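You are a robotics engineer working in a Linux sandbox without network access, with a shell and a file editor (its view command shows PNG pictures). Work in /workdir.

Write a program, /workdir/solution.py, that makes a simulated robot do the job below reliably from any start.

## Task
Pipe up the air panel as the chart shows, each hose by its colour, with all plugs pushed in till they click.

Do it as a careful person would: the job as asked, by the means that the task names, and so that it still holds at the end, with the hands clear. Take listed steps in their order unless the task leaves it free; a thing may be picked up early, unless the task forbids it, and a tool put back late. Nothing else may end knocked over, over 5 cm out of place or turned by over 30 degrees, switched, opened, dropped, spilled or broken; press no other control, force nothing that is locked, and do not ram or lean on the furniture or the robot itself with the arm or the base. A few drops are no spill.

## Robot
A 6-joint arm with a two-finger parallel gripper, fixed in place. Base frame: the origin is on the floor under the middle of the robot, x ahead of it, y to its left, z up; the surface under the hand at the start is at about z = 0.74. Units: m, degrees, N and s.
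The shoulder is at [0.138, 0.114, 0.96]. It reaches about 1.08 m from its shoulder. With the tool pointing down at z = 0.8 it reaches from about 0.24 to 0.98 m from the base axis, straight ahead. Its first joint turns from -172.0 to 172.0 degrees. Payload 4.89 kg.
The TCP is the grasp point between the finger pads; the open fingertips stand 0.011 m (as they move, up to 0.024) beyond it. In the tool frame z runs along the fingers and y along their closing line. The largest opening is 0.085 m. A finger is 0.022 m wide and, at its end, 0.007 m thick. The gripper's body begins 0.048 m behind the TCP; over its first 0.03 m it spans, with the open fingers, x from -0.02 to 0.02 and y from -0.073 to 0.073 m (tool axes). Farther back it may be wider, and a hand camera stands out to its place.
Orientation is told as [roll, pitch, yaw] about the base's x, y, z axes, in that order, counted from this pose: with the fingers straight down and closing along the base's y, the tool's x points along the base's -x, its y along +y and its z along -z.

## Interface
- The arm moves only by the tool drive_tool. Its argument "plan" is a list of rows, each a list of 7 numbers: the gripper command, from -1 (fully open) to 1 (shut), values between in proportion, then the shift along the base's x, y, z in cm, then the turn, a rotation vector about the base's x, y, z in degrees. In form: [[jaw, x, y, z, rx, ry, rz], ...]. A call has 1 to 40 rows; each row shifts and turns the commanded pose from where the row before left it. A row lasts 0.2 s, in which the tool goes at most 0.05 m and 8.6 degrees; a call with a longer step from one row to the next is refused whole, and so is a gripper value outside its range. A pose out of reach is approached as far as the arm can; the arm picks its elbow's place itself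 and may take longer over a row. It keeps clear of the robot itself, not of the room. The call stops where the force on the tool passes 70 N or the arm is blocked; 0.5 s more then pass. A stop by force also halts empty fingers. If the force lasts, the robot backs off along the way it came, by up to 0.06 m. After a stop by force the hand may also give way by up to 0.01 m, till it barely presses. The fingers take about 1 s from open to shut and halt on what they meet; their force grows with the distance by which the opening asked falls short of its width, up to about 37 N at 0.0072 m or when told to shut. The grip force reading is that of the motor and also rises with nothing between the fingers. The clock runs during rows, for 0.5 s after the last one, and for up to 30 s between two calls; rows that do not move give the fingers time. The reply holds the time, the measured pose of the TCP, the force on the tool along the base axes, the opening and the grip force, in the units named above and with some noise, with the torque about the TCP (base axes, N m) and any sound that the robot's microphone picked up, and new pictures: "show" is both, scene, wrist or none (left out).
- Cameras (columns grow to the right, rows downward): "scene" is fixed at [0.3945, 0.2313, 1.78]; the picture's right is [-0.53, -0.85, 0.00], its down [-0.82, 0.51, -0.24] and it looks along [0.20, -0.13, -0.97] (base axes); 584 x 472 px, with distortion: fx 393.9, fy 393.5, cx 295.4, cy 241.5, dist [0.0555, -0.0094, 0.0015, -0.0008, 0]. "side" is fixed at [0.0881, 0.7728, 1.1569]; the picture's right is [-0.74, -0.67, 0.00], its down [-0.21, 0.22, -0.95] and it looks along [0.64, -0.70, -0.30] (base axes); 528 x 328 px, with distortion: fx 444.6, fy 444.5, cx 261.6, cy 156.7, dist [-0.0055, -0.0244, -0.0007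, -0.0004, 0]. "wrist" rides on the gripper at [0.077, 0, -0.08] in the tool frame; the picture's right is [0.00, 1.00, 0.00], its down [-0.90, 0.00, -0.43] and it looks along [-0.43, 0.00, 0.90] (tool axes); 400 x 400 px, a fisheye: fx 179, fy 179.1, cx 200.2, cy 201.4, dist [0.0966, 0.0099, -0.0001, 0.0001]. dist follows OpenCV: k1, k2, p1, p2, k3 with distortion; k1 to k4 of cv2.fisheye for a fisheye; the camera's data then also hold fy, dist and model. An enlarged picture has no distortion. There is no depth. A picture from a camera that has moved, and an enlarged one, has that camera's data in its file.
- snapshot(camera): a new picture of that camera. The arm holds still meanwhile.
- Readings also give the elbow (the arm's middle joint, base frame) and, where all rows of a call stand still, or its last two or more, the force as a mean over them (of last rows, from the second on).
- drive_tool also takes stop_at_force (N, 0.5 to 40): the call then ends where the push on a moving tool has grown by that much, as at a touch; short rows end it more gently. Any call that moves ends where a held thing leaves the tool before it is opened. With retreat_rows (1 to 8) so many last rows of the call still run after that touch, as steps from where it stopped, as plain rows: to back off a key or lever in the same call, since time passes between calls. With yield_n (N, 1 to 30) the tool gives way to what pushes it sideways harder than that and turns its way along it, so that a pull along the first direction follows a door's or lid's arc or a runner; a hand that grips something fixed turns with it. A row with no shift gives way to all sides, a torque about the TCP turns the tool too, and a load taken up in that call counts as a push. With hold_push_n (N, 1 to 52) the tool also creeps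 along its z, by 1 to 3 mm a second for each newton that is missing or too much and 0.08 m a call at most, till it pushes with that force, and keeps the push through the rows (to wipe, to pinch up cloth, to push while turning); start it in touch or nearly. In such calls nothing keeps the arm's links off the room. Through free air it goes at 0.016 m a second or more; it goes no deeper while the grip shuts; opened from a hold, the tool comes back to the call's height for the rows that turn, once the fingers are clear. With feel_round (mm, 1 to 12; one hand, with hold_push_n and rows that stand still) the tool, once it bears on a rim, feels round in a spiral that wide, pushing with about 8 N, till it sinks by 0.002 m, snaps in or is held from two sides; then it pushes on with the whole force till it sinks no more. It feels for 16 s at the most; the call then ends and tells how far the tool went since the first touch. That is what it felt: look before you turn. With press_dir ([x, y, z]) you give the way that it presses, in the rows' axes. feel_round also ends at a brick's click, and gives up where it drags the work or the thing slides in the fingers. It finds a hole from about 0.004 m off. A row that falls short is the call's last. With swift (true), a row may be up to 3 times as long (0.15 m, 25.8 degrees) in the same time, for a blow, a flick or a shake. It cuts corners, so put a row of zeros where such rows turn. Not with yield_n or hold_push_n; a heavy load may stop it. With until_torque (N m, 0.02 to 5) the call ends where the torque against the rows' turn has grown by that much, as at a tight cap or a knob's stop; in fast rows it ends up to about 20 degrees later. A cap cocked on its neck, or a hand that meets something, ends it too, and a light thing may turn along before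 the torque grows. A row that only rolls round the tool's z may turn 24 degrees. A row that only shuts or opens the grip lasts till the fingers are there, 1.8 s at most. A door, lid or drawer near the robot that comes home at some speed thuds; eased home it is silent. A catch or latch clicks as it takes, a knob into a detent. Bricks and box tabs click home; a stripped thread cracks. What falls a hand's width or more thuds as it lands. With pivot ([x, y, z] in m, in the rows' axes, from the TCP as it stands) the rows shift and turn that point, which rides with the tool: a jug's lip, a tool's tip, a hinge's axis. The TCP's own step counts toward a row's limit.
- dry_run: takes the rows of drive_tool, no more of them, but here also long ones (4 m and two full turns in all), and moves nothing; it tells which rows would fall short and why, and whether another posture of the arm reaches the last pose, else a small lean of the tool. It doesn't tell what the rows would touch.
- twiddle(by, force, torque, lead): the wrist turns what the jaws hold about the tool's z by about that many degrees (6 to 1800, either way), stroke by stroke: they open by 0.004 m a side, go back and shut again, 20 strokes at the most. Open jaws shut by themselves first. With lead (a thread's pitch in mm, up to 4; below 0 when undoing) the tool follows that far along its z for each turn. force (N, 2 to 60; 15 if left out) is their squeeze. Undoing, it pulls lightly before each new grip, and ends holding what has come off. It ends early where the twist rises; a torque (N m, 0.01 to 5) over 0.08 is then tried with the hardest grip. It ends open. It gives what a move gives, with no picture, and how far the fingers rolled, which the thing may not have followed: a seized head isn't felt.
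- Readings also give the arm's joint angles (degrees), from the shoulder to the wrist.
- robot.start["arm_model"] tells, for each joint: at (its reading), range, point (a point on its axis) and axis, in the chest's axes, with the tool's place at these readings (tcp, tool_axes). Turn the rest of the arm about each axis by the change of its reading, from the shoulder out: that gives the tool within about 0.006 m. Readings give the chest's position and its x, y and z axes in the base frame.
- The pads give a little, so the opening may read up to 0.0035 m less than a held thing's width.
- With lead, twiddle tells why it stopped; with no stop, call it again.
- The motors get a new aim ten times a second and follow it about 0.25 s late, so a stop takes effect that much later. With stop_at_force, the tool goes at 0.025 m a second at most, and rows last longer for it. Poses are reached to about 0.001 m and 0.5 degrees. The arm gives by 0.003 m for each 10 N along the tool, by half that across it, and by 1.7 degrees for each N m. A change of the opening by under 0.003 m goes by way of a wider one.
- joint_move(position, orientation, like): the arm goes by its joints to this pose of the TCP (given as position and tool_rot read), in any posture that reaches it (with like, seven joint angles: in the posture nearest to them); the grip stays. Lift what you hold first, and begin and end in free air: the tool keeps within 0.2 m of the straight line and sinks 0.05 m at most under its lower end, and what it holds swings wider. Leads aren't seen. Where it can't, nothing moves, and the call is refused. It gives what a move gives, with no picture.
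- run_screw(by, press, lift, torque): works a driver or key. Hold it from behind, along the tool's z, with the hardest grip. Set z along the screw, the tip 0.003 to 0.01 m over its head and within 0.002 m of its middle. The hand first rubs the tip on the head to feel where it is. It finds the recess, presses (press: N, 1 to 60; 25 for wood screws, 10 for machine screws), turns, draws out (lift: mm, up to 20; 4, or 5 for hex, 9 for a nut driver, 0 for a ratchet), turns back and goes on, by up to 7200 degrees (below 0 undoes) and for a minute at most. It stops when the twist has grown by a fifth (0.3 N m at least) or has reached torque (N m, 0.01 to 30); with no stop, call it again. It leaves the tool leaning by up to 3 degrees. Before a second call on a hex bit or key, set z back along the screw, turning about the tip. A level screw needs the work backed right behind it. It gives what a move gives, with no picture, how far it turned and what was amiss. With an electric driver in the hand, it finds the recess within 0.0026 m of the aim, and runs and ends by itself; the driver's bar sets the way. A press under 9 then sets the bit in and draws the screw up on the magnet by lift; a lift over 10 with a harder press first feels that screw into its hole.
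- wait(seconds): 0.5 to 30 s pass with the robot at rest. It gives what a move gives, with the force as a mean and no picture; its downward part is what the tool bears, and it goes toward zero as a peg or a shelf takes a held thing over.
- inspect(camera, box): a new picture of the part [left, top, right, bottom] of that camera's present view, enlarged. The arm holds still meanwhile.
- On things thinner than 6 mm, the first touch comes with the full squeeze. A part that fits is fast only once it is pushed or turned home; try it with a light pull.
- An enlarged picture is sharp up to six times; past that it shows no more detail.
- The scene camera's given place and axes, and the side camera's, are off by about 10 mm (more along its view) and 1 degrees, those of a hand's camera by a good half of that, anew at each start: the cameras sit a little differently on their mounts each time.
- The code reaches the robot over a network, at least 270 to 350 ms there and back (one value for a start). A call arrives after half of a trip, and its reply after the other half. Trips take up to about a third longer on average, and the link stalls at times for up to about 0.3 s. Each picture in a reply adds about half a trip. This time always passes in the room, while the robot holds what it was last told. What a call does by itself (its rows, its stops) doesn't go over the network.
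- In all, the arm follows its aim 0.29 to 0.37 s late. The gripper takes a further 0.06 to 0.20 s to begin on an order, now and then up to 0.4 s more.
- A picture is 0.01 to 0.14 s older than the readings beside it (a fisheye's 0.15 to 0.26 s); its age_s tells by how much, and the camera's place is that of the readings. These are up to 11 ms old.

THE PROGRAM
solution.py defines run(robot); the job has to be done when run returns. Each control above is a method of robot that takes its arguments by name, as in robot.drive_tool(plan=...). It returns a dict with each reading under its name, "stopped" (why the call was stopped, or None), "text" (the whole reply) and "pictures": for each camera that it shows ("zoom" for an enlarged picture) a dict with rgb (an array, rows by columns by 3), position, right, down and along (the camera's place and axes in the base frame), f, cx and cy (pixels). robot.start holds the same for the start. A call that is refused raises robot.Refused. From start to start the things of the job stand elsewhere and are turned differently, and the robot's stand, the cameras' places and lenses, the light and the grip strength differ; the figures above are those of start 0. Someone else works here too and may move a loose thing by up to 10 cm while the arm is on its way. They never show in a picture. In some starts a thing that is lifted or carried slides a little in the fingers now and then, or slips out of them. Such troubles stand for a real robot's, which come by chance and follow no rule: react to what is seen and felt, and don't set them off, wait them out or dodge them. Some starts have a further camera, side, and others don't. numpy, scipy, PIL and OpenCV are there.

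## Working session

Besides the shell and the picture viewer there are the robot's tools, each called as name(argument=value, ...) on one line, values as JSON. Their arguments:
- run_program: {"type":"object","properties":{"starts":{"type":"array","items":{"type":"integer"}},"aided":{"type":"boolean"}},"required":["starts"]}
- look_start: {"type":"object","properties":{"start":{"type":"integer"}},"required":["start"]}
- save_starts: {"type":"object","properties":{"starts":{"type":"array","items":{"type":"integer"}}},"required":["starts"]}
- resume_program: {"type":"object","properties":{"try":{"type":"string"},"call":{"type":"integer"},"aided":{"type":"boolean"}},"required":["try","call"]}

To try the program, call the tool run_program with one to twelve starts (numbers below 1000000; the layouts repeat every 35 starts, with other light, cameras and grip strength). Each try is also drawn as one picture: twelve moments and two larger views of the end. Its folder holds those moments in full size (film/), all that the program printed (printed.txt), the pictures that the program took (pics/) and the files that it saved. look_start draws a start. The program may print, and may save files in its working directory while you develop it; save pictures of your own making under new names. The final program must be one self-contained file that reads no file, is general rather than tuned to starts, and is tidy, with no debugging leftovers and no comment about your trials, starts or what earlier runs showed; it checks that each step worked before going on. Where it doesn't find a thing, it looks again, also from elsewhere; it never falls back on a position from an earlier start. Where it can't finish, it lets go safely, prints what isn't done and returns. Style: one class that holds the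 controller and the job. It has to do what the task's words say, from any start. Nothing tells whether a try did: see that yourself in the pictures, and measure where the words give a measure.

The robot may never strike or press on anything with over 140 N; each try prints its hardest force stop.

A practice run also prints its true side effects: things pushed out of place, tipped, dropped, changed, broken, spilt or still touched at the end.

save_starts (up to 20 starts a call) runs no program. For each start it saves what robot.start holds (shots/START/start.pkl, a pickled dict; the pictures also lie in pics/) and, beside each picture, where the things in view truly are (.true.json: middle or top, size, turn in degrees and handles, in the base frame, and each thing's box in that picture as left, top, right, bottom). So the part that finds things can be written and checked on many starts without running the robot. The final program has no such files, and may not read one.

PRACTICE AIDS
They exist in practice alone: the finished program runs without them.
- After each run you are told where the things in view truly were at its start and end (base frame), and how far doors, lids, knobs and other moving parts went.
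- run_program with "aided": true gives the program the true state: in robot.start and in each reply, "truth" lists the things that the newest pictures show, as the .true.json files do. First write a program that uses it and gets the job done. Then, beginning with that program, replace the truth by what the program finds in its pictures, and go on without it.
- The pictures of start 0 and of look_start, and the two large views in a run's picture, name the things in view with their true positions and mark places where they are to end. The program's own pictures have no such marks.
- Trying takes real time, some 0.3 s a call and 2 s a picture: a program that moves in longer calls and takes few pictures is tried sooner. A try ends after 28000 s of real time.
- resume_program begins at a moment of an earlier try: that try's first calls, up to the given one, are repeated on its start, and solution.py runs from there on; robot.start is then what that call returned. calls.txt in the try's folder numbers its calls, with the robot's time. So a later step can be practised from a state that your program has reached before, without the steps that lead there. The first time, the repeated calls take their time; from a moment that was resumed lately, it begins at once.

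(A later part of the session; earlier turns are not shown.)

View /tmp/ends.png

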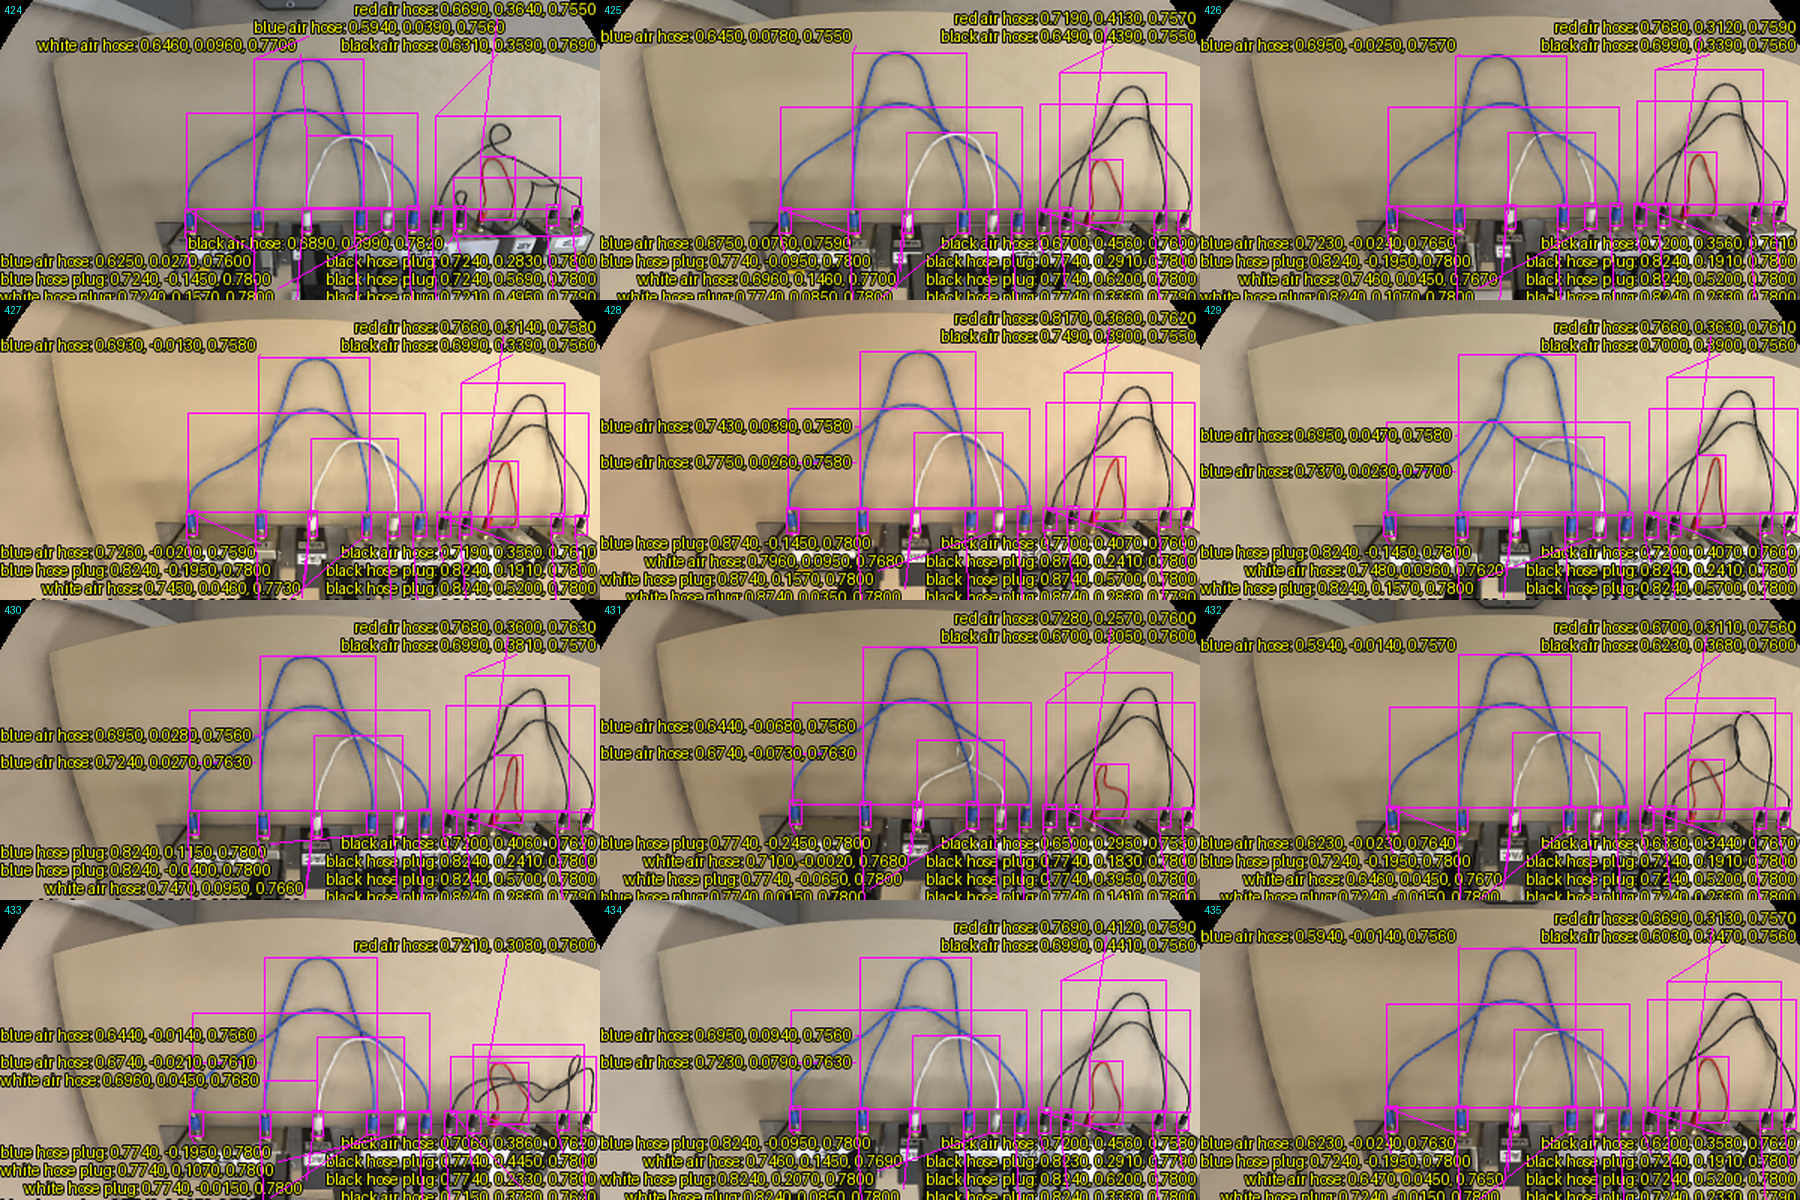

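```bash
cd /workdir; sed -n 1,420p solution.py
```

```text
"""Pipes up the air panel: finds the sockets, traces the hoses and plugs them in."""
from collections import namedtuple
from itertools import combinations, permutations

import cv2
import numpy as np
from scipy import ndimage
from scipy.optimize import least_squares
from scipy.spatial.transform import Rotation

# The panel frame has its origin on the table under the mouth of port P, x into
# the sockets, y along the row of sockets and z up. Lengths are in metres.
PORTS = {"STOP OUT": 0.245, "STOP IN": 0.170, "P": 0.0, "1": -0.042, "2": -0.084,
         "3": -0.126, "4": -0.168, "5": -0.210, "VAC": -0.290, "LIFT UP": -0.365,
         "LIFT DOWN": -0.470}
PORT_HEIGHT = 0.040
AIR_OUTLET = np.array([-0.003, 0.082, 0.02])
TABLE_EDGE = -0.29
TABLE_HEIGHT = 0.74
# A wall stands to the right of the table; the forearm clears it with the wrist left of this.
RIGHT_LIMIT = -0.54

# The chart: each hose from left to right. The red one comes fixed to the AIR unit.
CHART = {"red": [("AIR", "P")],
         "black": [("STOP OUT", "2"), ("STOP IN", "1")],
         "blue": [("3", "LIFT DOWN"), ("5", "LIFT UP")],
         "white": [("4", "VAC")]}
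HOSE_LENGTH = {"red": 0.25, "black": 0.458, "blue": 0.458, "white": 0.26}
COLOURS = {port: colour for colour, hoses in CHART.items() for hose in hoses for port in hose}
MATES = {a: b for hoses in CHART.values() for hose in hoses for a, b in permutations(hose)}
SHORT = ("red", "white")
# The long spans are closed last, so that they do not come to lie over loose plugs.
Half = namedtuple("Half", "middle outermost ports")
LEFT = Half(0.12, "STOP OUT", ["STOP IN", "STOP OUT", "P", "1", "2"])
RIGHT = Half(-0.31, "LIFT DOWN", ["LIFT UP", "LIFT DOWN", "VAC", "4", "5", "3"])
STAGES = [(LEFT, LEFT.ports[:3])] + 4 * [(RIGHT, RIGHT.ports), (LEFT, LEFT.ports)]

# A plug, measured from the middle of its sleeve.
PLUG_RADIUS, SLEEVE_LENGTH = 0.007, 0.021
COLLAR, NOSE, TAIL = 0.0185, 0.028, 0.019
# How it looks from above: a layer, a stretch along it and one across it (mm), and a weight.
PLUG_PATTERN = [("own", (-8, 8), (-5, 5), 0.1), ("any", (-8, 8), (-5, 5), 0.375),
                ("own", (-8, 8), (-11, -9), -0.08), ("own", (-8, 8), (9, 11), -0.08),
                ("own", (-15, -13), (-5, 5), -0.22), ("metal", (13, 23), (-1, 1), 0.28),
                ("hose", (-28, -22), (0, 0), 0.19), ("hose", (-42, -30), (0, 0), 0.125),
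                ("hose", (32, 40), (0, 0), -0.04)]
# For a plug in a port: the mix of red, green and blue that shows its sleeve, and where that begins.
SLEEVES = {"red": ((1, -1, 0), 0.008), "black": ((0, -1, 0), 0.008),
           "blue": ((-1, 0, 1), 0.008), "white": ((0, 1, 0), 0.0068)}

FINGERS_DOWN = np.diag([-1.0, 1.0, -1.0])
CAMERA_IN_TOOL = np.array([0.077, 0.0, -0.08])
FINGERTIP = 0.0244
FULL_OPENING, PLUG_OPENING, HOSE_OPENING = 0.085, 0.021, 0.011
# The arm: where its first two axes meet, the links of its wrist and the length of the rest.
SHOULDER = np.array([0.06, 0.0, 0.96])
WRIST_ASIDE, WRIST_AHEAD, WRIST_TO_TCP, ARM_LENGTH = 0.134, 0.1, 0.242, 0.817
CARRY_HEIGHT = 0.068
X, Y, Z = np.eye(3)
CELL = 0.001
HOSE_STEP = 0.004
# A hose that rises to a port looks longer from above, by about this much.
RISE = 0.017
# The cost at which a traced way is no hose at all.
LOST_WAY = 50.0

Plug = namedtuple("Plug", "colour centre heading score")
Way = namedtuple("Way", "cost points headings")
Grip = namedtuple("Grip", "shift depth pitch roll")
LooseEnd = namedtuple("LooseEnd", "plug way anchor goals")


class PanelPiper:
    """The controller of the arm and the job it does."""

    def __init__(self, robot):
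        self.robot = robot
        self.reply = robot.start
        self.origin = np.zeros(3)
        self.heading = 0.0
        self.camera_error = np.zeros(6)
        self.jaw = -1.0
        self.aim, self.angles = np.zeros(3), np.zeros(3)
        self.adopt_pose()
        self.lens = robot.start["pictures"]["wrist"]
        self.lens_axes = self.camera_axes(self.lens) @ self.rotation(self.angles)
        self.reading_bias = (self.aim + self.rotation(self.angles) @ CAMERA_IN_TOOL
                             - self.lens["position"])
        self.seated = {"AIR"}
        self.gaps, self.first_gaps = {}, {}
        self.astray = {}
        self.pairings = {}
        self.mishaps = []
        self.leans = {}
        self.outline = self.hand_outline()

    # ---------------------------------------------------------------- frames

    @staticmethod
    def rotation(angles):
        """The tool's axes, as columns, for [pitch, roll, yaw] in degrees, turned in that order."""
        return Rotation.from_euler("yxz", angles, degrees=True).as_matrix() @ FINGERS_DOWN

    @staticmethod
    def spin(degrees):
        return Rotation.from_euler("z", degrees, degrees=True).as_matrix()

    def to_base(self, points):
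        return np.asarray(points) @ self.spin(self.heading).T + self.origin

    def to_panel(self, points):
        return (np.asarray(points) - self.origin) @ self.spin(self.heading)

    @staticmethod
    def mouth(port):
        return np.array([0.0, PORTS[port], PORT_HEIGHT])

    # ---------------------------------------------------------------- motion

    def tcp(self):
        """The measured place of the TCP in the panel frame."""
        return self.to_panel(self.reply["position"] - self.reading_bias)

    def measured_angles(self):
        angles = Rotation.from_euler("xyz", self.reply["tool_rot"], degrees=True).as_euler("yxz", degrees=True)
        return angles - 360 * np.round((angles - self.angles) / 360)

    def adopt_pose(self):
        """Takes the measured pose as the commanded one."""
        self.aim, self.angles = np.array(self.reply["position"], float), self.measured_angles()

    def path(self, poses, step):
        """The commanded (place, angles) in the base frame, from now through these poses."""
        path = [(self.aim, self.angles)]
        for place, lean in poses:
            start, goal = path[-1], (self.to_base(place) + self.reading_bias, np.add(lean, self.heading * Z))
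            count = int(max(np.linalg.norm(goal[0] - start[0]) / step, np.abs(goal[1] - start[1]).sum() / 8)) + 1
            path += zip(*(np.linspace(a, b, count + 1)[1:] for a, b in zip(start, goal)))
        return path

    def rows(self, path):
        return [[self.jaw, *(100 * (after[0] - before[0])).tolist(),
                 *Rotation.from_matrix(self.rotation(after[1]) @ self.rotation(before[1]).T)
                 .as_rotvec(degrees=True).tolist()] for before, after in zip(path, path[1:])]

    def swing(self, wrist):
        """The angle of the arm's first joint with the wrist at a place."""
        ahead, left, _ = self.to_base(wrist) - SHOULDER
        return np.degrees(np.arctan2(left, ahead) - np.arcsin(WRIST_ASIDE / np.hypot(ahead, left))) - self.heading

    def reaches(self, pose, spare=0.01):
        """Whether the arm is long enough for a pose."""
        wrist = self.withdrawn(pose, WRIST_TO_TCP)[0]
        aside = self.spin(self.swing(wrist)) @ Y
        back = np.cross(aside, pose[0] - wrist)
        span = wrist - self.to_panel(SHOULDER) - WRIST_ASIDE * aside + WRIST_AHEAD * back / np.linalg.norm(back)
        return np.linalg.norm(span) < ARM_LENGTH - spare

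    def within_reach(self, place, angles):
        """The nearest pose at the same height that the arm reaches with ease."""
        place = np.maximum(place, [-np.inf, RIGHT_LIMIT, 0])
        inward = (self.to_panel(SHOULDER) - place) * [1, 1, 0]
        while not self.reaches((place, angles), 0.02):
            place = place + 0.01 * inward
        return place, angles

    def move(self, *poses, step=0.04, **options):
        """Goes through the poses and comes to rest; False if the arm stopped or fell short."""
        path = self.path(poses, step)
        path += path[-1:] * 2
        for first in range(0, len(path) - 1, 40):
            part = path[first:first + 41]
            self.reply = self.robot.drive_tool(plan=self.rows(part), **options)
            self.aim, self.angles = part[-1]
            if "on the row's line" in self.reply["text"]:
                places, angles = (ndimage.zoom(np.array(values), (20, 1), order=1) for values in zip(*part))
                nearest = np.linalg.norm(places - self.reply["position"], axis=1).argmin()
                self.aim, self.angles = places[nearest], angles[nearest]
                return False
            if self.reply["stopped"] or np.linalg.norm(self.reply["position"] - self.aim) > 0.006:
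                self.adopt_pose()
                return False
        # What the commanded pose has drifted by is taken out bit by bit.
        self.aim = self.aim + 0.35 * (self.reply["position"] - self.aim)
        self.angles = self.angles + 0.35 * (self.measured_angles() - self.angles)
        return True

    def withdrawn(self, pose, distance):
        """The pose that lies this far back along the fingers."""
        return pose[0] - distance * self.rotation(pose[1])[:, 2], pose[1]

    def present_pose(self):
        return self.to_panel(self.aim - self.reading_bias), self.angles - self.heading * Z

    def set_opening(self, width):
        self.jaw = 1.0 - 2.0 * width / FULL_OPENING
        self.reply = self.robot.drive_tool(plan=[[self.jaw, 0, 0, 0, 0, 0, 0]])

    # --------------------------------------------------------------- cameras

    @staticmethod
    def camera_axes(picture):
        return np.array([picture["right"], picture["down"], picture["along"]], float)

    def corrected(self, picture, error):
        """A picture of the hand camera with the error of its mount taken out."""
        axes = self.camera_axes(picture)
        right, down, along = Rotation.from_rotvec(error[3:]).as_matrix().T @ axes
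        return dict(picture, position=picture["position"] + error[:3] @ axes,
                    right=right, down=down, along=along)

    def project(self, picture, points):
        """Pixels at which a picture shows points of the panel frame."""
        seen = (self.to_base(points) - picture["position"]) @ self.camera_axes(picture).T
        depth = np.maximum(seen[..., 2:], 1e-6)
        flat = seen[..., :2] / depth
        radius = np.linalg.norm(flat, axis=-1, keepdims=True) + 1e-12
        if picture.get("model") == "fisheye":
            angle = np.arctan(radius)
            flat = flat / radius * angle * np.polyval([*picture["dist"][::-1], 1.0], angle ** 2)
        elif picture.get("model") == "radial":
            flat = flat * np.polyval([picture["dist"][1], picture["dist"][0], 1.0],
                                     np.minimum(radius, 1.5) ** 2)
        return flat * [picture["f"], picture.get("fy", picture["f"])] + [picture["cx"], picture["cy"]]

    def rectify(self, pictures, grid):
        """The colours that the pictures show at a grid of points; NaN where unseen."""
        image = np.full(grid.shape, np.nan, np.float32)
        best = np.zeros(grid.shape[:2])
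        for picture in pictures:
            pixels = self.project(picture, grid).astype(np.float32)
            size = np.array(picture["rgb"].shape[1::-1]) - 1
            inside = np.minimum(pixels, size - pixels).min(axis=-1)
            colours = cv2.remap(picture["rgb"], pixels[..., 0], pixels[..., 1], cv2.INTER_LINEAR)
            better = inside > best
            image[better], best[better] = colours[better], inside[better]
        return image

    @staticmethod
    def grid(centre, down, across, half_down, half_across, cell):
        """Points of a rectangle, as rows by columns by 3."""
        rows, columns = (np.arange(-round(half / cell), round(half / cell) + 1) * cell
                         for half in (half_down, half_across))
        return centre + rows[:, None, None] * down + columns[None, :, None] * across

    def zoom(self, points):
        """An enlarged picture of the hand camera that covers these points, as it is given."""
        tool = self.rotation(self.measured_angles())
        right, down, along = self.lens_axes @ tool.T
        place = self.reply["position"] - self.reading_bias + tool @ CAMERA_IN_TOOL
        view = dict(self.lens, position=place, right=right, down=down, along=along)
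        pixels = self.project(self.corrected(view, self.camera_error), points).reshape(-1, 2)
        size = np.array(self.lens["rgb"].shape[1::-1])
        low = np.clip(pixels.min(axis=0), 0, size - 30)
        high = np.clip(pixels.max(axis=0), low + 30, size)
        box = [int(value) for value in (*low, *high)]
        return self.robot.inspect(camera="wrist", box=box)["pictures"]["zoom"]

    def look(self, points):
        return self.corrected(self.zoom(points), self.camera_error)

    def place_camera(self, place, angles):
        """Brings the hand camera to a place, or as near to it as the arm reaches."""
        return self.move(self.within_reach(place - self.rotation(angles) @ CAMERA_IN_TOOL, angles))

    # ------------------------------------------------------------- the panel

    def match_sockets(self, pictures, centre, reach, turns, cell):
        """Sets the panel frame to where the row of brass sockets shows best.

        Returns how many of the sockets show there.
        """
        grid = self.grid(np.array([*centre[:2], PORT_HEIGHT]), X, Y, *reach, cell)
        image = self.rectify(pictures, grid)
        red, green, blue = np.moveaxis(np.nan_to_num(image) + 8, -1, 0)
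        warmth = np.log(np.minimum(red, green) / blue)
        warmth = np.maximum(warmth, np.median(warmth[red > 8]))
        brass = (ndimage.gaussian_filter(warmth, 0.004 / cell)
                 - ndimage.gaussian_filter(warmth, 0.012 / cell))
        brass = np.tanh(brass / 0.08).astype(np.float32)
        along = np.array(list(PORTS.values()))
        best = (-np.inf,)
        for turn in turns:
            offsets = np.outer(along, self.spin(turn)[:2, 1]) / cell
            shifted = [cv2.warpAffine(brass, np.array([[1, 0, -column], [0, 1, -row]]),
                                      brass.shape[::-1]) for row, column in offsets]
            total = sum(shifted)
            peak = np.unravel_index(np.argmax(total), total.shape)
            if total[peak] > best[0]:
                best = (total[peak], grid[peak], turn, sum(s[peak] > 0.25 for s in shifted))
        _, place, turn, count = best
        self.origin = self.to_base(place - PORT_HEIGHT * Z)
        self.heading += turn
        return count

    def find_bores(self, picture, reach):
        """Pixels of the bores that show near where they are expected, by port."""
        cell = 0.0004
        radius = np.linalg.norm(self.grid(np.zeros(3), Z, Y, 0.0068, 0.0068, cell), axis=-1)
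        template = np.clip((radius - 0.0030) / 0.0008 + 0.5, 0, 1).astype(np.float32)
        disc = (radius < 0.0068).astype(np.float32)
        found = {}
        for port in PORTS:
            grid = self.grid(self.mouth(port), Z, Y, reach + 0.007, reach + 0.007, cell)
            image = self.rectify([picture], grid)
            if np.isnan(image[tuple(np.array(grid.shape[:2]) // 2)]).any():
                continue
            shade = np.nan_to_num(image[..., 0] - 0.5 * image[..., 2])
            match = np.nan_to_num(cv2.matchTemplate(shade, template, cv2.TM_CCOEFF_NORMED, mask=disc),
                                  posinf=0)
            match[ndimage.maximum_filter(np.isnan(image[..., 0]), len(disc))
                  [len(disc) // 2:, len(disc) // 2:][:len(match), :len(match)]] = 0
            if match.max() < 0.8:
                continue
            weight = np.maximum(match - 0.85 * match.max(), 0)
            row, column = np.array(ndimage.center_of_mass(weight)) + len(disc) // 2
            found[port] = self.project(picture, grid[0, 0] + cell * (row * Z + column * Y))
        return found

    def adjust(self, sightings):
        """Fits the panel frame and the camera's mount to the bores seen; gives the miss in pixels."""
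        def misses(values):
            self.camera_error, self.origin, self.heading = values[:6], values[6:9], np.degrees(values[9])
            errors = [self.project(self.corrected(picture, self.camera_error), self.mouth(port)) - pixel
                      for picture, bores in sightings for port, pixel in bores.items()]
            return np.r_[np.ravel(errors), values[:3] / 0.02, values[3:6] / 0.03]

        guess = np.r_[self.camera_error, self.origin, np.radians(self.heading)]
        fit = least_squares(misses, guess, x_scale=1e-3, loss="soft_l1", f_scale=0.5)
        return float(np.percentile(np.abs(misses(fit.x)[:-6]), 90))

    def calibrate(self):
        """Measures the panel from near by, and with it the hand camera's own place."""
        pictures = []
        for middle in (0.17, -0.11, -0.38):
            target = np.array([0.0, middle, PORT_HEIGHT])
            self.place_camera(target + [-0.23, 0, 0.15], [-35, 0, 0])
            pictures.append(self.zoom([target - 0.14 * Y, target + 0.14 * Y]))
        views = [self.corrected(picture, self.camera_error) for picture in pictures]
        if self.match_sockets(views, -0.11 * Y, (0.08, 0.46), np.arange(-4, 4.1, 0.25), 0.001) < 9:
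            return False
        sightings = [(picture, self.find_bores(view, 0.012)) for picture, view in zip(pictures, views)]
        if sum(len(bores) for _, bores in sightings) < 8:
            return False
        self.adjust(sightings)
        target = np.array([0.0, -0.105, PORT_HEIGHT])
        for offset, angles in (([-0.14, 0.0, 0.11], [0, 0, 0]),
                               ([-0.16, -0.06, 0.13], [-25, 0, 35]),
                               ([-0.16, 0.07, 0.13], [-30, -30, -20]),
                               ([-0.16, 0.06, 0.13], [-25, 0, -55]),
                               ([-0.16, -0.07, 0.13], [-30, 30, 20])):
            self.place_camera(target + offset, angles)
            picture = self.zoom([target - 0.085 * Y, target + 0.085 * Y])
            sightings.append((picture, self.find_bores(self.corrected(picture, self.camera_error), 0.012)))
            miss = self.adjust(sightings)
        return miss < 1.0 and sum(bool(bores) for _, bores in sightings) >= 6

    def find_panel(self):
        """Looks for the panel with the fixed camera, then with the hand camera from several places."""
        for side in (None, 0.2, -0.1, 0.45):
            self.origin, self.heading = TABLE_HEIGHT * Z, 0.0
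            self.camera_error = np.zeros(6)
            if side is None:
                picture = self.robot.start["pictures"]["scene"]
            else:
                self.place_camera(np.array([0.45, side, 0.38]), [-20, 0, 0])
                picture = self.robot.snapshot(camera="wrist")["pictures"]["wrist"]
            count = self.match_sockets([picture], 0.7 * X, (0.5, 0.9), np.arange(-45, 45.1, 0.75), 0.003)
            if count >= 8 and self.calibrate():
                return True
        return False

    # ------------------------------------------------------- plugs and hoses

    @staticmethod
    def ramp(values, low, high):
        return np.clip((values - low) / (high - low), 0, 1)

    def against_table(self, picture):
        """The picture as logarithms of its colours over those of the table around."""
        rgb = picture["rgb"]
        height = self.to_panel(picture["position"])[2]
        shrink = min(1.0, height / picture["f"] / 0.0022)
        small = cv2.resize(rgb, None, fx=shrink, fy=shrink, interpolation=cv2.INTER_AREA)
        corners = [[x, y, 0] for x, y in ((TABLE_EDGE, -0.8), (TABLE_EDGE, 0.6), (-0.005, 0.6), (-0.005, -0.8))]
        outline = self.project(picture, np.linspace(corners, np.roll(corners, -1, axis=0), 20, axis=1))
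        on_table = cv2.fillPoly(np.zeros(small.shape[:2], np.uint8),
                                [np.clip(shrink * outline, -1e4, 1e4).reshape(-1, 2).astype(np.int32)], 1)
        padded, on_table = np.pad(small, ((15, 15), (15, 15), (0, 0))), np.pad(on_table, 15)
        # Black and white in turns leave a median as it is.
        padded[on_table == 0] = 255 * (np.indices(on_table.shape).sum(axis=0) % 2)[on_table == 0, None]
        table = cv2.resize(cv2.medianBlur(padded, 31)[15:-15, 15:-15], rgb.shape[1::-1])
        ratios = np.log((rgb + np.float32(10)) / (table + np.float32(10)))
        # What is burnt out is whiter than it reads.
        burnt = (rgb.min(axis=-1) > 250) & (table[..., 2] < 245)
        ratios[burnt, 2] = np.maximum(ratios[burnt, 2], 0.18)
        return dict(picture, rgb=ratios)

    def colour_maps(self, pictures, centre, half_x, half_y):
        """How much each cell of a level rectangle looks like each hose colour, from 0 to 1."""
        grid = self.grid(np.asarray(centre), X, Y, half_x, half_y, CELL)
        ratios = self.rectify([self.against_table(picture) for picture in pictures], grid)
        red, green, blue = np.moveaxis(np.nan_to_num(ratios), -1, 0)
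        maps = {"red": self.ramp(red - (green + blue) / 2, 0.15, 0.6),
                "blue": self.ramp(blue - red, 0.3, 0.75)}
        plain = (1 - np.maximum(maps["red"], maps["blue"])) ** 2
        maps["white"] = plain * self.ramp(blue, 0.01, 0.16) * self.ramp(blue - red, 0.04, 0.11)
        # Shadows keep the warm tint of the table; black and bare metal lack it.
        darkness, grey = -(red + green + blue) / 3, ndimage.gaussian_filter(blue - red, 0.001 / CELL)
        maps["black"] = plain * self.ramp(darkness + 2 * grey, 0.45, 0.9) * self.ramp(darkness, 0.15, 0.35)
        # Right beside blue things a shadow lacks it too.
        solid = maps["black"] * np.maximum(1 - ndimage.maximum_filter(maps["blue"], 15), self.ramp(darkness, 0.9, 1.2))
        return dict(maps, things=np.max([maps["red"], maps["blue"], maps["white"], solid], axis=0),
                    lines=plain * self.ramp(darkness - ndimage.gaussian_filter(darkness, 0.004 / CELL), 0.07, 0.3),
                    metal=plain * (1 - maps["black"]) * self.ramp(grey, 0.04, 0.12),
                    corner=grid[0, 0, :2], level=centre[2], eye=self.to_panel(pictures[0]["position"]))

    @staticmethod
    def sample(maps, layer, points):
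        """Values of a layer of the maps at level points."""
```

```bash
cd /workdir; sed -n 420,780p solution.py
```

```text
        """Values of a layer of the maps at level points."""
        cells = np.moveaxis((points - maps["corner"]) / CELL, -1, 0)
        return ndimage.map_coordinates(layer, cells, order=1)

    @staticmethod
    def direction(heading):
        return np.stack([np.cos(np.radians(heading)), np.sin(np.radians(heading))], axis=-1)

    def patch(self, maps, layer, centres, headings, along, across):
        """Values of a layer on a rectangle that rides with a plug; its ranges are in millimetres."""
        ahead, aside = (0.001 * part.ravel() for part in np.meshgrid(
            np.arange(along[0], along[1] + 1, 2), np.arange(across[0], across[1] + 1, 2)))
        nose, left = (self.direction(np.asarray(headings) + turn)[..., None, :] for turn in (0, 90))
        return self.sample(maps, layer, centres[..., None, :] + ahead[:, None] * nose
                           + aside[:, None] * left)

    def layers(self, maps, colour):
        """Where a colour shows, where it shows or may be covered, where its hose may run, and metal."""
        covered = np.max([maps[other] for other in ("red", "blue", "black") if other != colour], axis=0)
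        return {"own": maps[colour].copy(), "any": np.maximum(maps[colour], covered), "metal": maps["metal"],
                "hose": ndimage.maximum_filter(np.maximum(maps[colour], 0.5 * covered), 5)}

    def fit_plug(self, maps, layers, colour, centre, headings, reach, cell=CELL):
        """The plug that fits best near a place: a sleeve, metal at both ends, a hose behind."""
        centres = self.grid(centre[:2], X[:2], Y[:2], reach, reach, cell).reshape(-1, 1, 2)
        shares = [self.patch(maps, layers[layer], centres, headings, along, across).mean(axis=-1)
                  for layer, along, across, _ in PLUG_PATTERN]
        score = sum(share * part[-1] for share, part in zip(shares, PLUG_PATTERN)) * self.ramp(shares[0], 0.1, 0.35)
        place, turn = np.unravel_index(np.argmax(score), score.shape)
        return Plug(colour, np.r_[centres[place, 0], maps["level"]], float(headings[turn]), score.max())

    def find_plugs(self, maps, colour):
        """What look like plugs of a colour on the table, the clearest first."""
        plugs, layers = [], self.layers(maps, colour)
        places = maps["corner"] + CELL * np.moveaxis(np.indices(maps[colour].shape), 0, -1)
        for port in self.seated & set(PORTS):
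            seat = np.linalg.norm(places - self.flatten(maps, self.mouth(port) - COLLAR * X), axis=-1) < 0.016
            layers["own"][seat] = layers["any"][seat] = 0
        rest = layers["own"] * (places[..., 0] < -0.004) * (places[..., 0] > TABLE_EDGE - 0.01)
        for _ in range(12):
            blobs = ndimage.gaussian_filter(rest, 0.004 / CELL)
            peak = np.unravel_index(blobs.argmax(), blobs.shape)
            if blobs[peak] < 0.45:
                break
            plug = self.fit_plug(maps, layers, colour, places[peak], np.arange(-180, 180, 10), 0.008, 0.002)
            plug = self.fit_plug(maps, layers, colour, plug.centre, plug.heading + np.arange(-8, 9, 2), 0.002)
            along, across = np.moveaxis((places - plug.centre[:2]) @ self.spin(plug.heading)[:2, :2], -1, 0)
            sleeve = (abs(along) < 0.013) & (abs(across) < 0.0075)
            rest[sleeve | (np.linalg.norm(places - places[peak], axis=-1) < 0.005)] = 0
            if plug.score > 0.68 and plug.centre[0] > TABLE_EDGE - 0.002:
                plugs.append(plug)
                layers["own"][sleeve] = layers["any"][sleeve] = 0
        return sorted(plugs, key=lambda plug: 0.02 * self.mishaps_at(plug.centre) - plug.score)

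    @staticmethod
    def flatten(maps, point):
        """Where a point shows in the maps."""
        ray = point - maps["eye"]
        return (maps["eye"] + ray * (maps["level"] - maps["eye"][2]) / ray[2])[:2]

    @staticmethod
    def stroke(maps, points, width):
        """A layer that is 1 along a line through these points, so many cells wide."""
        layer = np.zeros(maps["things"].shape, np.uint8)
        cells = np.round((points - maps["corner"]) / CELL).astype(np.int32)
        return cv2.polylines(layer, [cells[:, ::-1]], False, 1, width)

    def hose_map(self, maps, colour):
        """A layer that is 1 along the middle of the hoses of a colour, and less where they may be covered."""
        layers = [maps[colour]] + [0.25 * maps[other] for other in CHART] + [maps["lines"]] * (colour == "black")
        shown = ndimage.gaussian_filter(np.max(layers, axis=0), 0.001 / CELL)
        return 1 - (1 - shown / np.maximum(ndimage.maximum_filter(shown, 5), 0.35)) ** 2

    @staticmethod
    def prune(places, headings, costs):
        """The indices of the ways worth following: cheap, unlike each other and not all in one area."""
        order = np.argsort(costs)[:np.count_nonzero(costs < costs.min() + 20)]
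        cells = np.c_[places[order] // 0.002, headings[order] % 360 // 8] @ [1e5, 1e2, 1]
        order = order[np.sort(np.unique(cells, return_index=True)[1])]
        areas = places[order] // 0.03 @ [1e2, 1]
        order, areas = order[np.argsort(areas, kind="stable")], np.sort(areas)
        rank_in_area = np.arange(len(order)) - np.searchsorted(areas, areas)
        return order[np.argsort(costs[order] + 0.03 * rank_in_area)[:700]]

    def trace(self, maps, on_hose, plugs, first):
        """Follows the hose from one of the plugs, by a beam search for smooth ways.

        Gives the cheapest way of the hose's length to each plug, and last the cheapest to anywhere.
        """
        noses = np.array([plug.heading for plug in plugs])
        tails = np.array([self.flatten(maps, plug.centre - TAIL * self.spin(plug.heading) @ X)
                          for plug in plugs])
        rises = np.array([RISE * (plug.centre[2] == PORT_HEIGHT) for plug in plugs] + [0])
        lengths = HOSE_LENGTH[plugs[first].colour] + rises[first] + rises
        bends = np.array([0, -3, 3, -7, 7, -12, 12, -20, 20, -32, 32])
        places, headings, curls, total = tails[[first]], noses[[first]] + 180.0, np.zeros(1), np.zeros(1)
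        steps, best = [], [(np.inf, 0, 0)] * len(lengths)
        for travelled in np.arange(HOSE_STEP, 1.08 * lengths.max(), HOSE_STEP):
            headings = (headings[:, None] + bends).ravel()
            places = np.repeat(places, len(bends), axis=0) + HOSE_STEP * self.direction(headings)
            fit = np.maximum(self.sample(maps, on_hose, places), 0.95 * (places[:, 0] < TABLE_EDGE))
            total = (total[:, None] + (bends / 40) ** 2 + ((bends - curls[:, None]) / 9) ** 2).ravel() + 2 * (1 - fit)
            curls = (0.75 * curls[:, None] + 0.25 * bends).ravel()
            keep = self.prune(places, headings, total)
            places, headings, curls, total = places[keep], headings[keep], curls[keep], total[keep]
            steps.append((places, headings, keep // len(bends)))
            misfit = (np.linalg.norm(places[:, None] - tails, axis=-1) / 0.003
                      + 3 * (1 - np.cos(np.radians(headings[:, None] - noses))))
            costs = total[:, None] + np.pad(misfit, ((0, 0), (0, 1))) + ((travelled - lengths) / 0.015) ** 2
            best = [min(old, (new.min(), len(steps), new.argmin())) for old, new in zip(best, costs.T)]
        ways = []
        for cost, count, index in best:
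            way = []
            for places, headings, parents in steps[count - 1::-1]:
                way.insert(0, (*places[index], headings[index]))
                index = parents[index]
            ways.append(Way(min(cost, LOST_WAY), np.array(way)[:, :2], np.array(way)[:, 2]))
        return ways

    def is_plug(self, maps, on_hose, plug, others):
        """Whether a plug shows clearly, or a hose leads from it to one of the others."""
        if plug.score > 0.88:
            return True
        _, *ways, anywhere = self.trace(maps, on_hose, [plug] + [other for other in others if other is not plug], 0)
        return any(way.cost < min(anywhere.cost + 12, LOST_WAY) for way in ways)

    def hidden_end(self, maps, on_hose, ends, ports, ways):
        """A plug that does not show: it is where the hose runs to from an end that lacks a partner."""
        def cost(pair):
            hose = tuple(ports[end] for end in pair)
            against_chart = all(hose) * (-5 if hose in CHART[ends[0].colour] else 5)
            return min(ways[a][b].cost for a, b in permutations(pair)) + against_chart

        lonely = 0
        if len(ends) == 3:
            a, b = min(combinations(range(3), 2), key=cost)
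            lonely, on_hose = 3 - a - b, on_hose - 0.15 * self.stroke(maps, ways[a][b].points, 7)
        way = self.trace(maps, on_hose, ends, lonely)[-1]
        centre = way.points[-1] + TAIL * self.direction(way.headings[-1])
        return Plug(ends[0].colour, np.r_[centre, PLUG_RADIUS], way.headings[-1], 0.0)

    def find_ends(self, maps, colour):
        """The ends of the hoses of a colour, the port of each (or None) and the ways between them."""
        count = 2 * len(CHART[colour])
        ports = [port for hose in CHART[colour] for port in hose if port in self.seated]
        ends = [Plug(colour, AIR_OUTLET + TAIL * X if port == "AIR" else self.mouth(port) - COLLAR * X, 0.0, 1.0)
                for port in ports]
        ports += [None] * (count - len(ports))
        plugs, on_hose = self.find_plugs(maps, colour), self.hose_map(maps, colour)
        unmatched = [end for end, port in zip(ends, ports) if MATES[port] not in ports] + plugs
        for plug in plugs:
            if len(ends) < count and self.is_plug(maps, on_hose, plug, unmatched):
                ends.append(plug)
        ends = ends or plugs[:1]
        while True:
            ways = [self.trace(maps, on_hose, ends, first) for first in range(len(ends))]
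            if len(ends) in (0, count):
                return ends, ports, ways
            ends.append(self.hidden_end(maps, on_hose, ends, ports, ways))

    def pair_up(self, ends, ways):
        """How hoses may join these ends, as (doubt, partner of each), the likeliest first.

        What earlier looks showed counts too, as far as the ends are known again by their places.
        """
        if len(ends) == 2:
            return [(0.0, [1, 0])]
        # Ends i and j are partners in the pairing numbered (i xor j) - 1.
        pairings = np.arange(4) ^ np.arange(1, 4)[:, None]
        costs = np.array([[way.cost for way in row[:-1]] for row in ways])
        doubts = np.minimum(costs, costs.T)[np.arange(4), pairings].sum(axis=1) / 2
        doubts -= doubts.min()
        places = np.array([end.centre for end in ends])
        if ends[0].colour in self.pairings:
            earlier_places, earlier_doubts = self.pairings[ends[0].colour]
            orders = np.array(list(permutations(range(4))))
            gaps = np.linalg.norm(places - earlier_places[orders], axis=-1)
            moved = 30 * (np.minimum(gaps / 0.025, 1) ** 2).sum(axis=1, keepdims=True)
            recalled = (earlier_doubts[(orders[:, :1] ^ orders[:, 1:]) - 1] + moved - moved.min()).min(axis=0)
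            doubts = np.maximum(doubts, 0.9 * recalled + 0.3 * doubts)
        self.pairings[ends[0].colour] = (places, doubts)
        return sorted(zip(doubts, pairings.tolist()))

    def note_move(self, plug, place):
        """Remembers where a plug was put, so that it is known again."""
        if plug.colour in self.pairings:
            places = self.pairings[plug.colour][0]
            places[np.linalg.norm(places - plug.centre, axis=1).argmin()] = place

    # -------------------------------------------------------------- gripping

    @staticmethod
    def hand_outline():
        """Points on the outside of the hand at its ready opening, in the tool frame."""
        heights = np.arange(0, 0.151, 0.005)
        wide = np.interp(heights, [0, 0.038, 0.05, 0.065, 0.085], [0.018, 0.025, 0.037, 0.054, 0.066])
        thick = np.interp(heights, [0.045, 0.05], [0.011, 0.02])
        points = [(a * x, b * y, height) for x, y, height in zip(thick, wide, heights)
                  for a in (-1, 0, 1) for b in (-1, -0.5, 0.5, 1)]
        points += [(x, y, 0.11) for x in (-0.06, 0.065, 0.098) for y in (-0.025, 0, 0.025)]
        return np.array(points) * [1, 1, -1] + FINGERTIP * Z

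    def hand_fits(self, pose):
        """Whether the arm reaches a pose, clear of the wall, the panel and the plugs in it."""
        x, y, z = (pose[0] + self.outline @ self.rotation(pose[1]).T).T
        hit = (x > 0) & (z < 0.007) | (x > 0.006) & (z < 0.082) | (x > 0.012) & (z < 0.12)
        for port, along in PORTS.items():
            front = -0.042 if port in self.seated else -0.003
            hit |= (x > front) & (np.hypot(y - along, z - PORT_HEIGHT) < 0.012)
        return (not hit.any() and self.withdrawn(pose, 0.2)[0][1] > RIGHT_LIMIT
                and self.reaches(pose) and self.reaches(self.withdrawn(pose, 0.07), 0.003))

    def holding_pose(self, centre, heading, grip):
        """The pose of the TCP at which the fingers have a plug in this grip."""
        angles = np.array([grip.pitch, grip.roll, heading], float)
        return self.withdrawn((centre + grip.shift * self.spin(heading) @ X, angles),
                              FINGERTIP - grip.depth)

    def wrist_heading(self, place, heading):
        """A heading, counted so that the wrist can turn to it at this place."""
        middle = self.swing(place)
        return middle + np.clip((heading - middle + 180) % 360 - 180, -168, 168)

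    def clutter(self, maps, centre, heading, along, across):
        """The share that things take of a strip on either side of an axis; ranges in millimetres."""
        return max(self.ramp(self.patch(maps, maps["things"], centre[:2], heading, along, side), 0.5, 0.9).mean()
                   for side in (across, (-across[1], -across[0])))

    def plan_grip(self, maps, plug, pitch, crowded=False):
        """A firm grip on a plug that lies on the table, with room for the hand; or None.

        A crowded grip puts up with a hose beside the plug: the fingertips stay above it.
        """
        heading = self.wrist_heading(plug.centre, plug.heading)
        shifts = {shift: self.clutter(maps, plug.centre, heading, 1000 * shift + np.array([-11, 11]), (9, 15))
                  for shift in (-0.002, -0.005, 0.001)}
        for shift in sorted(shifts, key=shifts.get):
            free = shifts[shift] <= 0.025
            if not plug.score or not (free or crowded):
                break
            for roll in (0, 5, -5, 10, -10, 15, -15):
                tilt, lean = np.radians([abs(pitch), abs(roll)])
                depth = ((PLUG_RADIUS - 0.001 - 0.0125 * np.sin(lean)) / np.cos(lean)
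                         - 0.011 * np.sin(tilt)) / np.cos(tilt)
                grip = Grip(shift, depth if free else min(depth, 0.0025), pitch, roll)
                if depth > 0.002 and self.hand_fits(self.holding_pose(plug.centre, heading, grip)):
                    return grip
        return None

    def grip_as_taken(self, centre, heading, grip):
        """The grip that the fingers really have, from where the arm stood when they shut."""
        _, aside, along = self.rotation([grip.pitch, grip.roll, heading]).T
        shift, behind, _ = np.linalg.solve(np.c_[self.spin(heading) @ X, -along, aside], self.tcp() - centre)
        return grip._replace(shift=shift, depth=FINGERTIP - behind)

    def holds(self, low, high):
        return self.jaw > 0.99 and low < self.reply["opening"] < high

    def holds_plug(self):
        return self.holds(0.0105, 0.0165)

    def let_go(self):
        """Opens the fingers and takes them up out of the way."""
        self.set_opening(PLUG_OPENING)
        self.move(self.withdrawn(self.present_pose(), 0.07))

    def look_closely(self, place, heading):
        """Colour maps round a place on the table, seen from straight above."""
        self.place_camera(np.r_[place[:2], 0.24], [0, 0, self.wrist_heading(place, heading)])
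        picture = self.look([place + self.spin(heading) @ [ahead, aside, 0]
                             for ahead in (-0.07, 0.07) for aside in (-0.07, 0.07)])
        return self.colour_maps([picture], place, 0.08, 0.08)

    def take(self, pose, opening):
        """Lowers the open fingers to a pose and, if they get there, shuts them."""
        above = self.withdrawn(pose, 0.07)
        self.set_opening(opening)
        if self.move((above[0] + 0.03 * Z, above[1]), above):
            self.move(pose, step=0.005, stop_at_force=7)
            if self.tcp()[2] < pose[0][2] + 0.0025:
                self.set_opening(0)

    def mishaps_at(self, place):
        """How often something was tried in vain at this place."""
        return sum(np.linalg.norm(place[:2] - other[:2]) < 0.012 for other in self.mishaps)

    # ------------------------------------------------- moving plugs into the open

    def plan_hose_grip(self, maps, way):
        """The best hold on a hose, close behind its plug, as (index, spot, heading, grip); or None."""
        options = []
        for index in range(2, len(way.points) - 10):
            spot = np.r_[way.points[index], 0]
            heading = min((self.wrist_heading(spot, way.headings[index] + flip) for flip in (0, 180)), key=abs)
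            clutter = self.clutter(maps, spot, heading, (-10, 10), (5, 11))
            if spot[0] < TABLE_EDGE + 0.015 or clutter > 0.25:
                continue
            cost = index * HOSE_STEP + clutter + 0.06 * self.mishaps_at(spot)
            # Only next to the plug does the hose lie high enough for fingers that lean sideways.
            for roll in (0, 10, -10, 20, -20) if index < 5 else (0,):
                for pitch in (0, 12, -12, 22, -22) if abs(roll) < 20 else (0,):
                    raised = 0.012 * np.sin(np.radians([abs(pitch), abs(roll)])).sum() + 0.0002
                    options.append((cost + 0.001 * (abs(pitch) + abs(roll)),
                                    (index, spot, heading, Grip(0, -raised, pitch, roll))))
        holds = (hold for _, hold in sorted(options, key=lambda option: option[0]))
        return next((hold for hold in holds if self.hand_fits(self.holding_pose(*hold[1:]))), None)

    def plan_landing(self, maps, end, distance, index, spot, heading, grip):
        """Where to take that hold, for the plug to lie in the open at a distance from the panel; or None."""
        plug = end.plug
        source = np.r_[max(plug.centre[0], TABLE_EDGE), plug.centre[1]]
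        lead = np.linalg.norm(source - spot[:2]) + source[0] - plug.centre[0]
        goals = self.grid(spot[:2], X[:2], Y[:2], 0.2, 0.2, 0.01).reshape(-1, 2)
        span = np.linalg.norm(source - goals, axis=1)
        # A short end of hose carries the plug along stiffly, a long one tows it.
        limp = self.ramp(lead, 0.05, 0.15)
        landing = goals + (limp * lead * (source - goals) / np.maximum(span, 1e-6)[:, None]
                           + (1 - limp) * (plug.centre[:2] - spot[:2]))
        nose = NOSE * self.direction(plug.heading)
        own = self.stroke(maps, np.r_[[plug.centre[:2] + nose], end.way.points[:index + 10]], 17)
        room = ndimage.distance_transform_edt(maps["things"] * (1 - own) < 0.5) * CELL
        travel = np.linalg.norm(goals - spot[:2], axis=1)
        merit = (sum(np.minimum(self.sample(maps, room, place), wanted)
                     for place, wanted in ((landing, 0.035), (landing + nose, 0.02), (goals, 0.015)))
                 - 0.1 * travel - np.maximum(0.03 - travel, 0) - limp * np.maximum(lead + 0.04 - span, 0)
                 - 0.25 * np.maximum(landing[:, 0] + distance, 0) - np.maximum(landing[:, 0] + 0.08, 0)
                 - 2 * np.maximum(TABLE_EDGE + 0.05 - np.minimum(landing[:, 0], goals[:, 0] + 0.02), 0))
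        if not end.goals:
            # Hoses that run side by side are told apart by their lengths once one is drawn along.
            bunch = end.way.points[min(index + 20, len(end.way.points) - 1)]
            merit += 0.3 * np.minimum(np.linalg.norm(goals - bunch, axis=1) - np.linalg.norm(spot[:2] - bunch), 0.09)
        if end.anchor is not None:
            slack = (len(end.way.points) - index) * HOSE_STEP - 0.05
            merit -= 5 * np.maximum(np.linalg.norm(goals - end.anchor[:2] + TAIL * X[:2], axis=1) - slack, 0)
        for best in np.argsort(-merit)[:300]:
            if self.hand_fits(self.holding_pose(np.r_[goals[best], 0], heading, grip)):
                return np.r_[goals[best], 0]
        return None

    def slacken(self, start):
        """Goes some way back to where a pull began, or what it drew taut would ride up with the fingers."""
        here, angles = self.present_pose()
        share = 0.035 / max(np.linalg.norm(start - here), 0.035)
        self.move((here + share * (start - here), angles), step=0.01, stop_at_force=5)

    def clear_plug(self, maps, end, distance):
        """Moves a plug by its hose into the open, if possible at least so far from the panel."""
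        hold = self.plan_hose_grip(maps, end.way)
        goal = hold and self.plan_landing(maps, end, distance, *hold)
        if goal is None:
            return
        index, spot, heading, grip = hold
        self.mishaps.append(spot)
        close = self.look_closely(spot + PLUG_RADIUS * Z, heading)
        aside = np.arange(-0.01, 0.0101, 0.0005)
        spots = spot + np.outer(aside, self.spin(heading) @ Y)
        shown = self.patch(close, close[end.plug.colour], spots[:, :2], heading, (-6, 6), (-2, 2)).mean(axis=-1)
        if shown.max() < 0.4:
            return
        places = [spots[np.argmax(shown - 30 * abs(aside))]]
        self.take(self.holding_pose(places[0], heading, grip), HOSE_OPENING)
```

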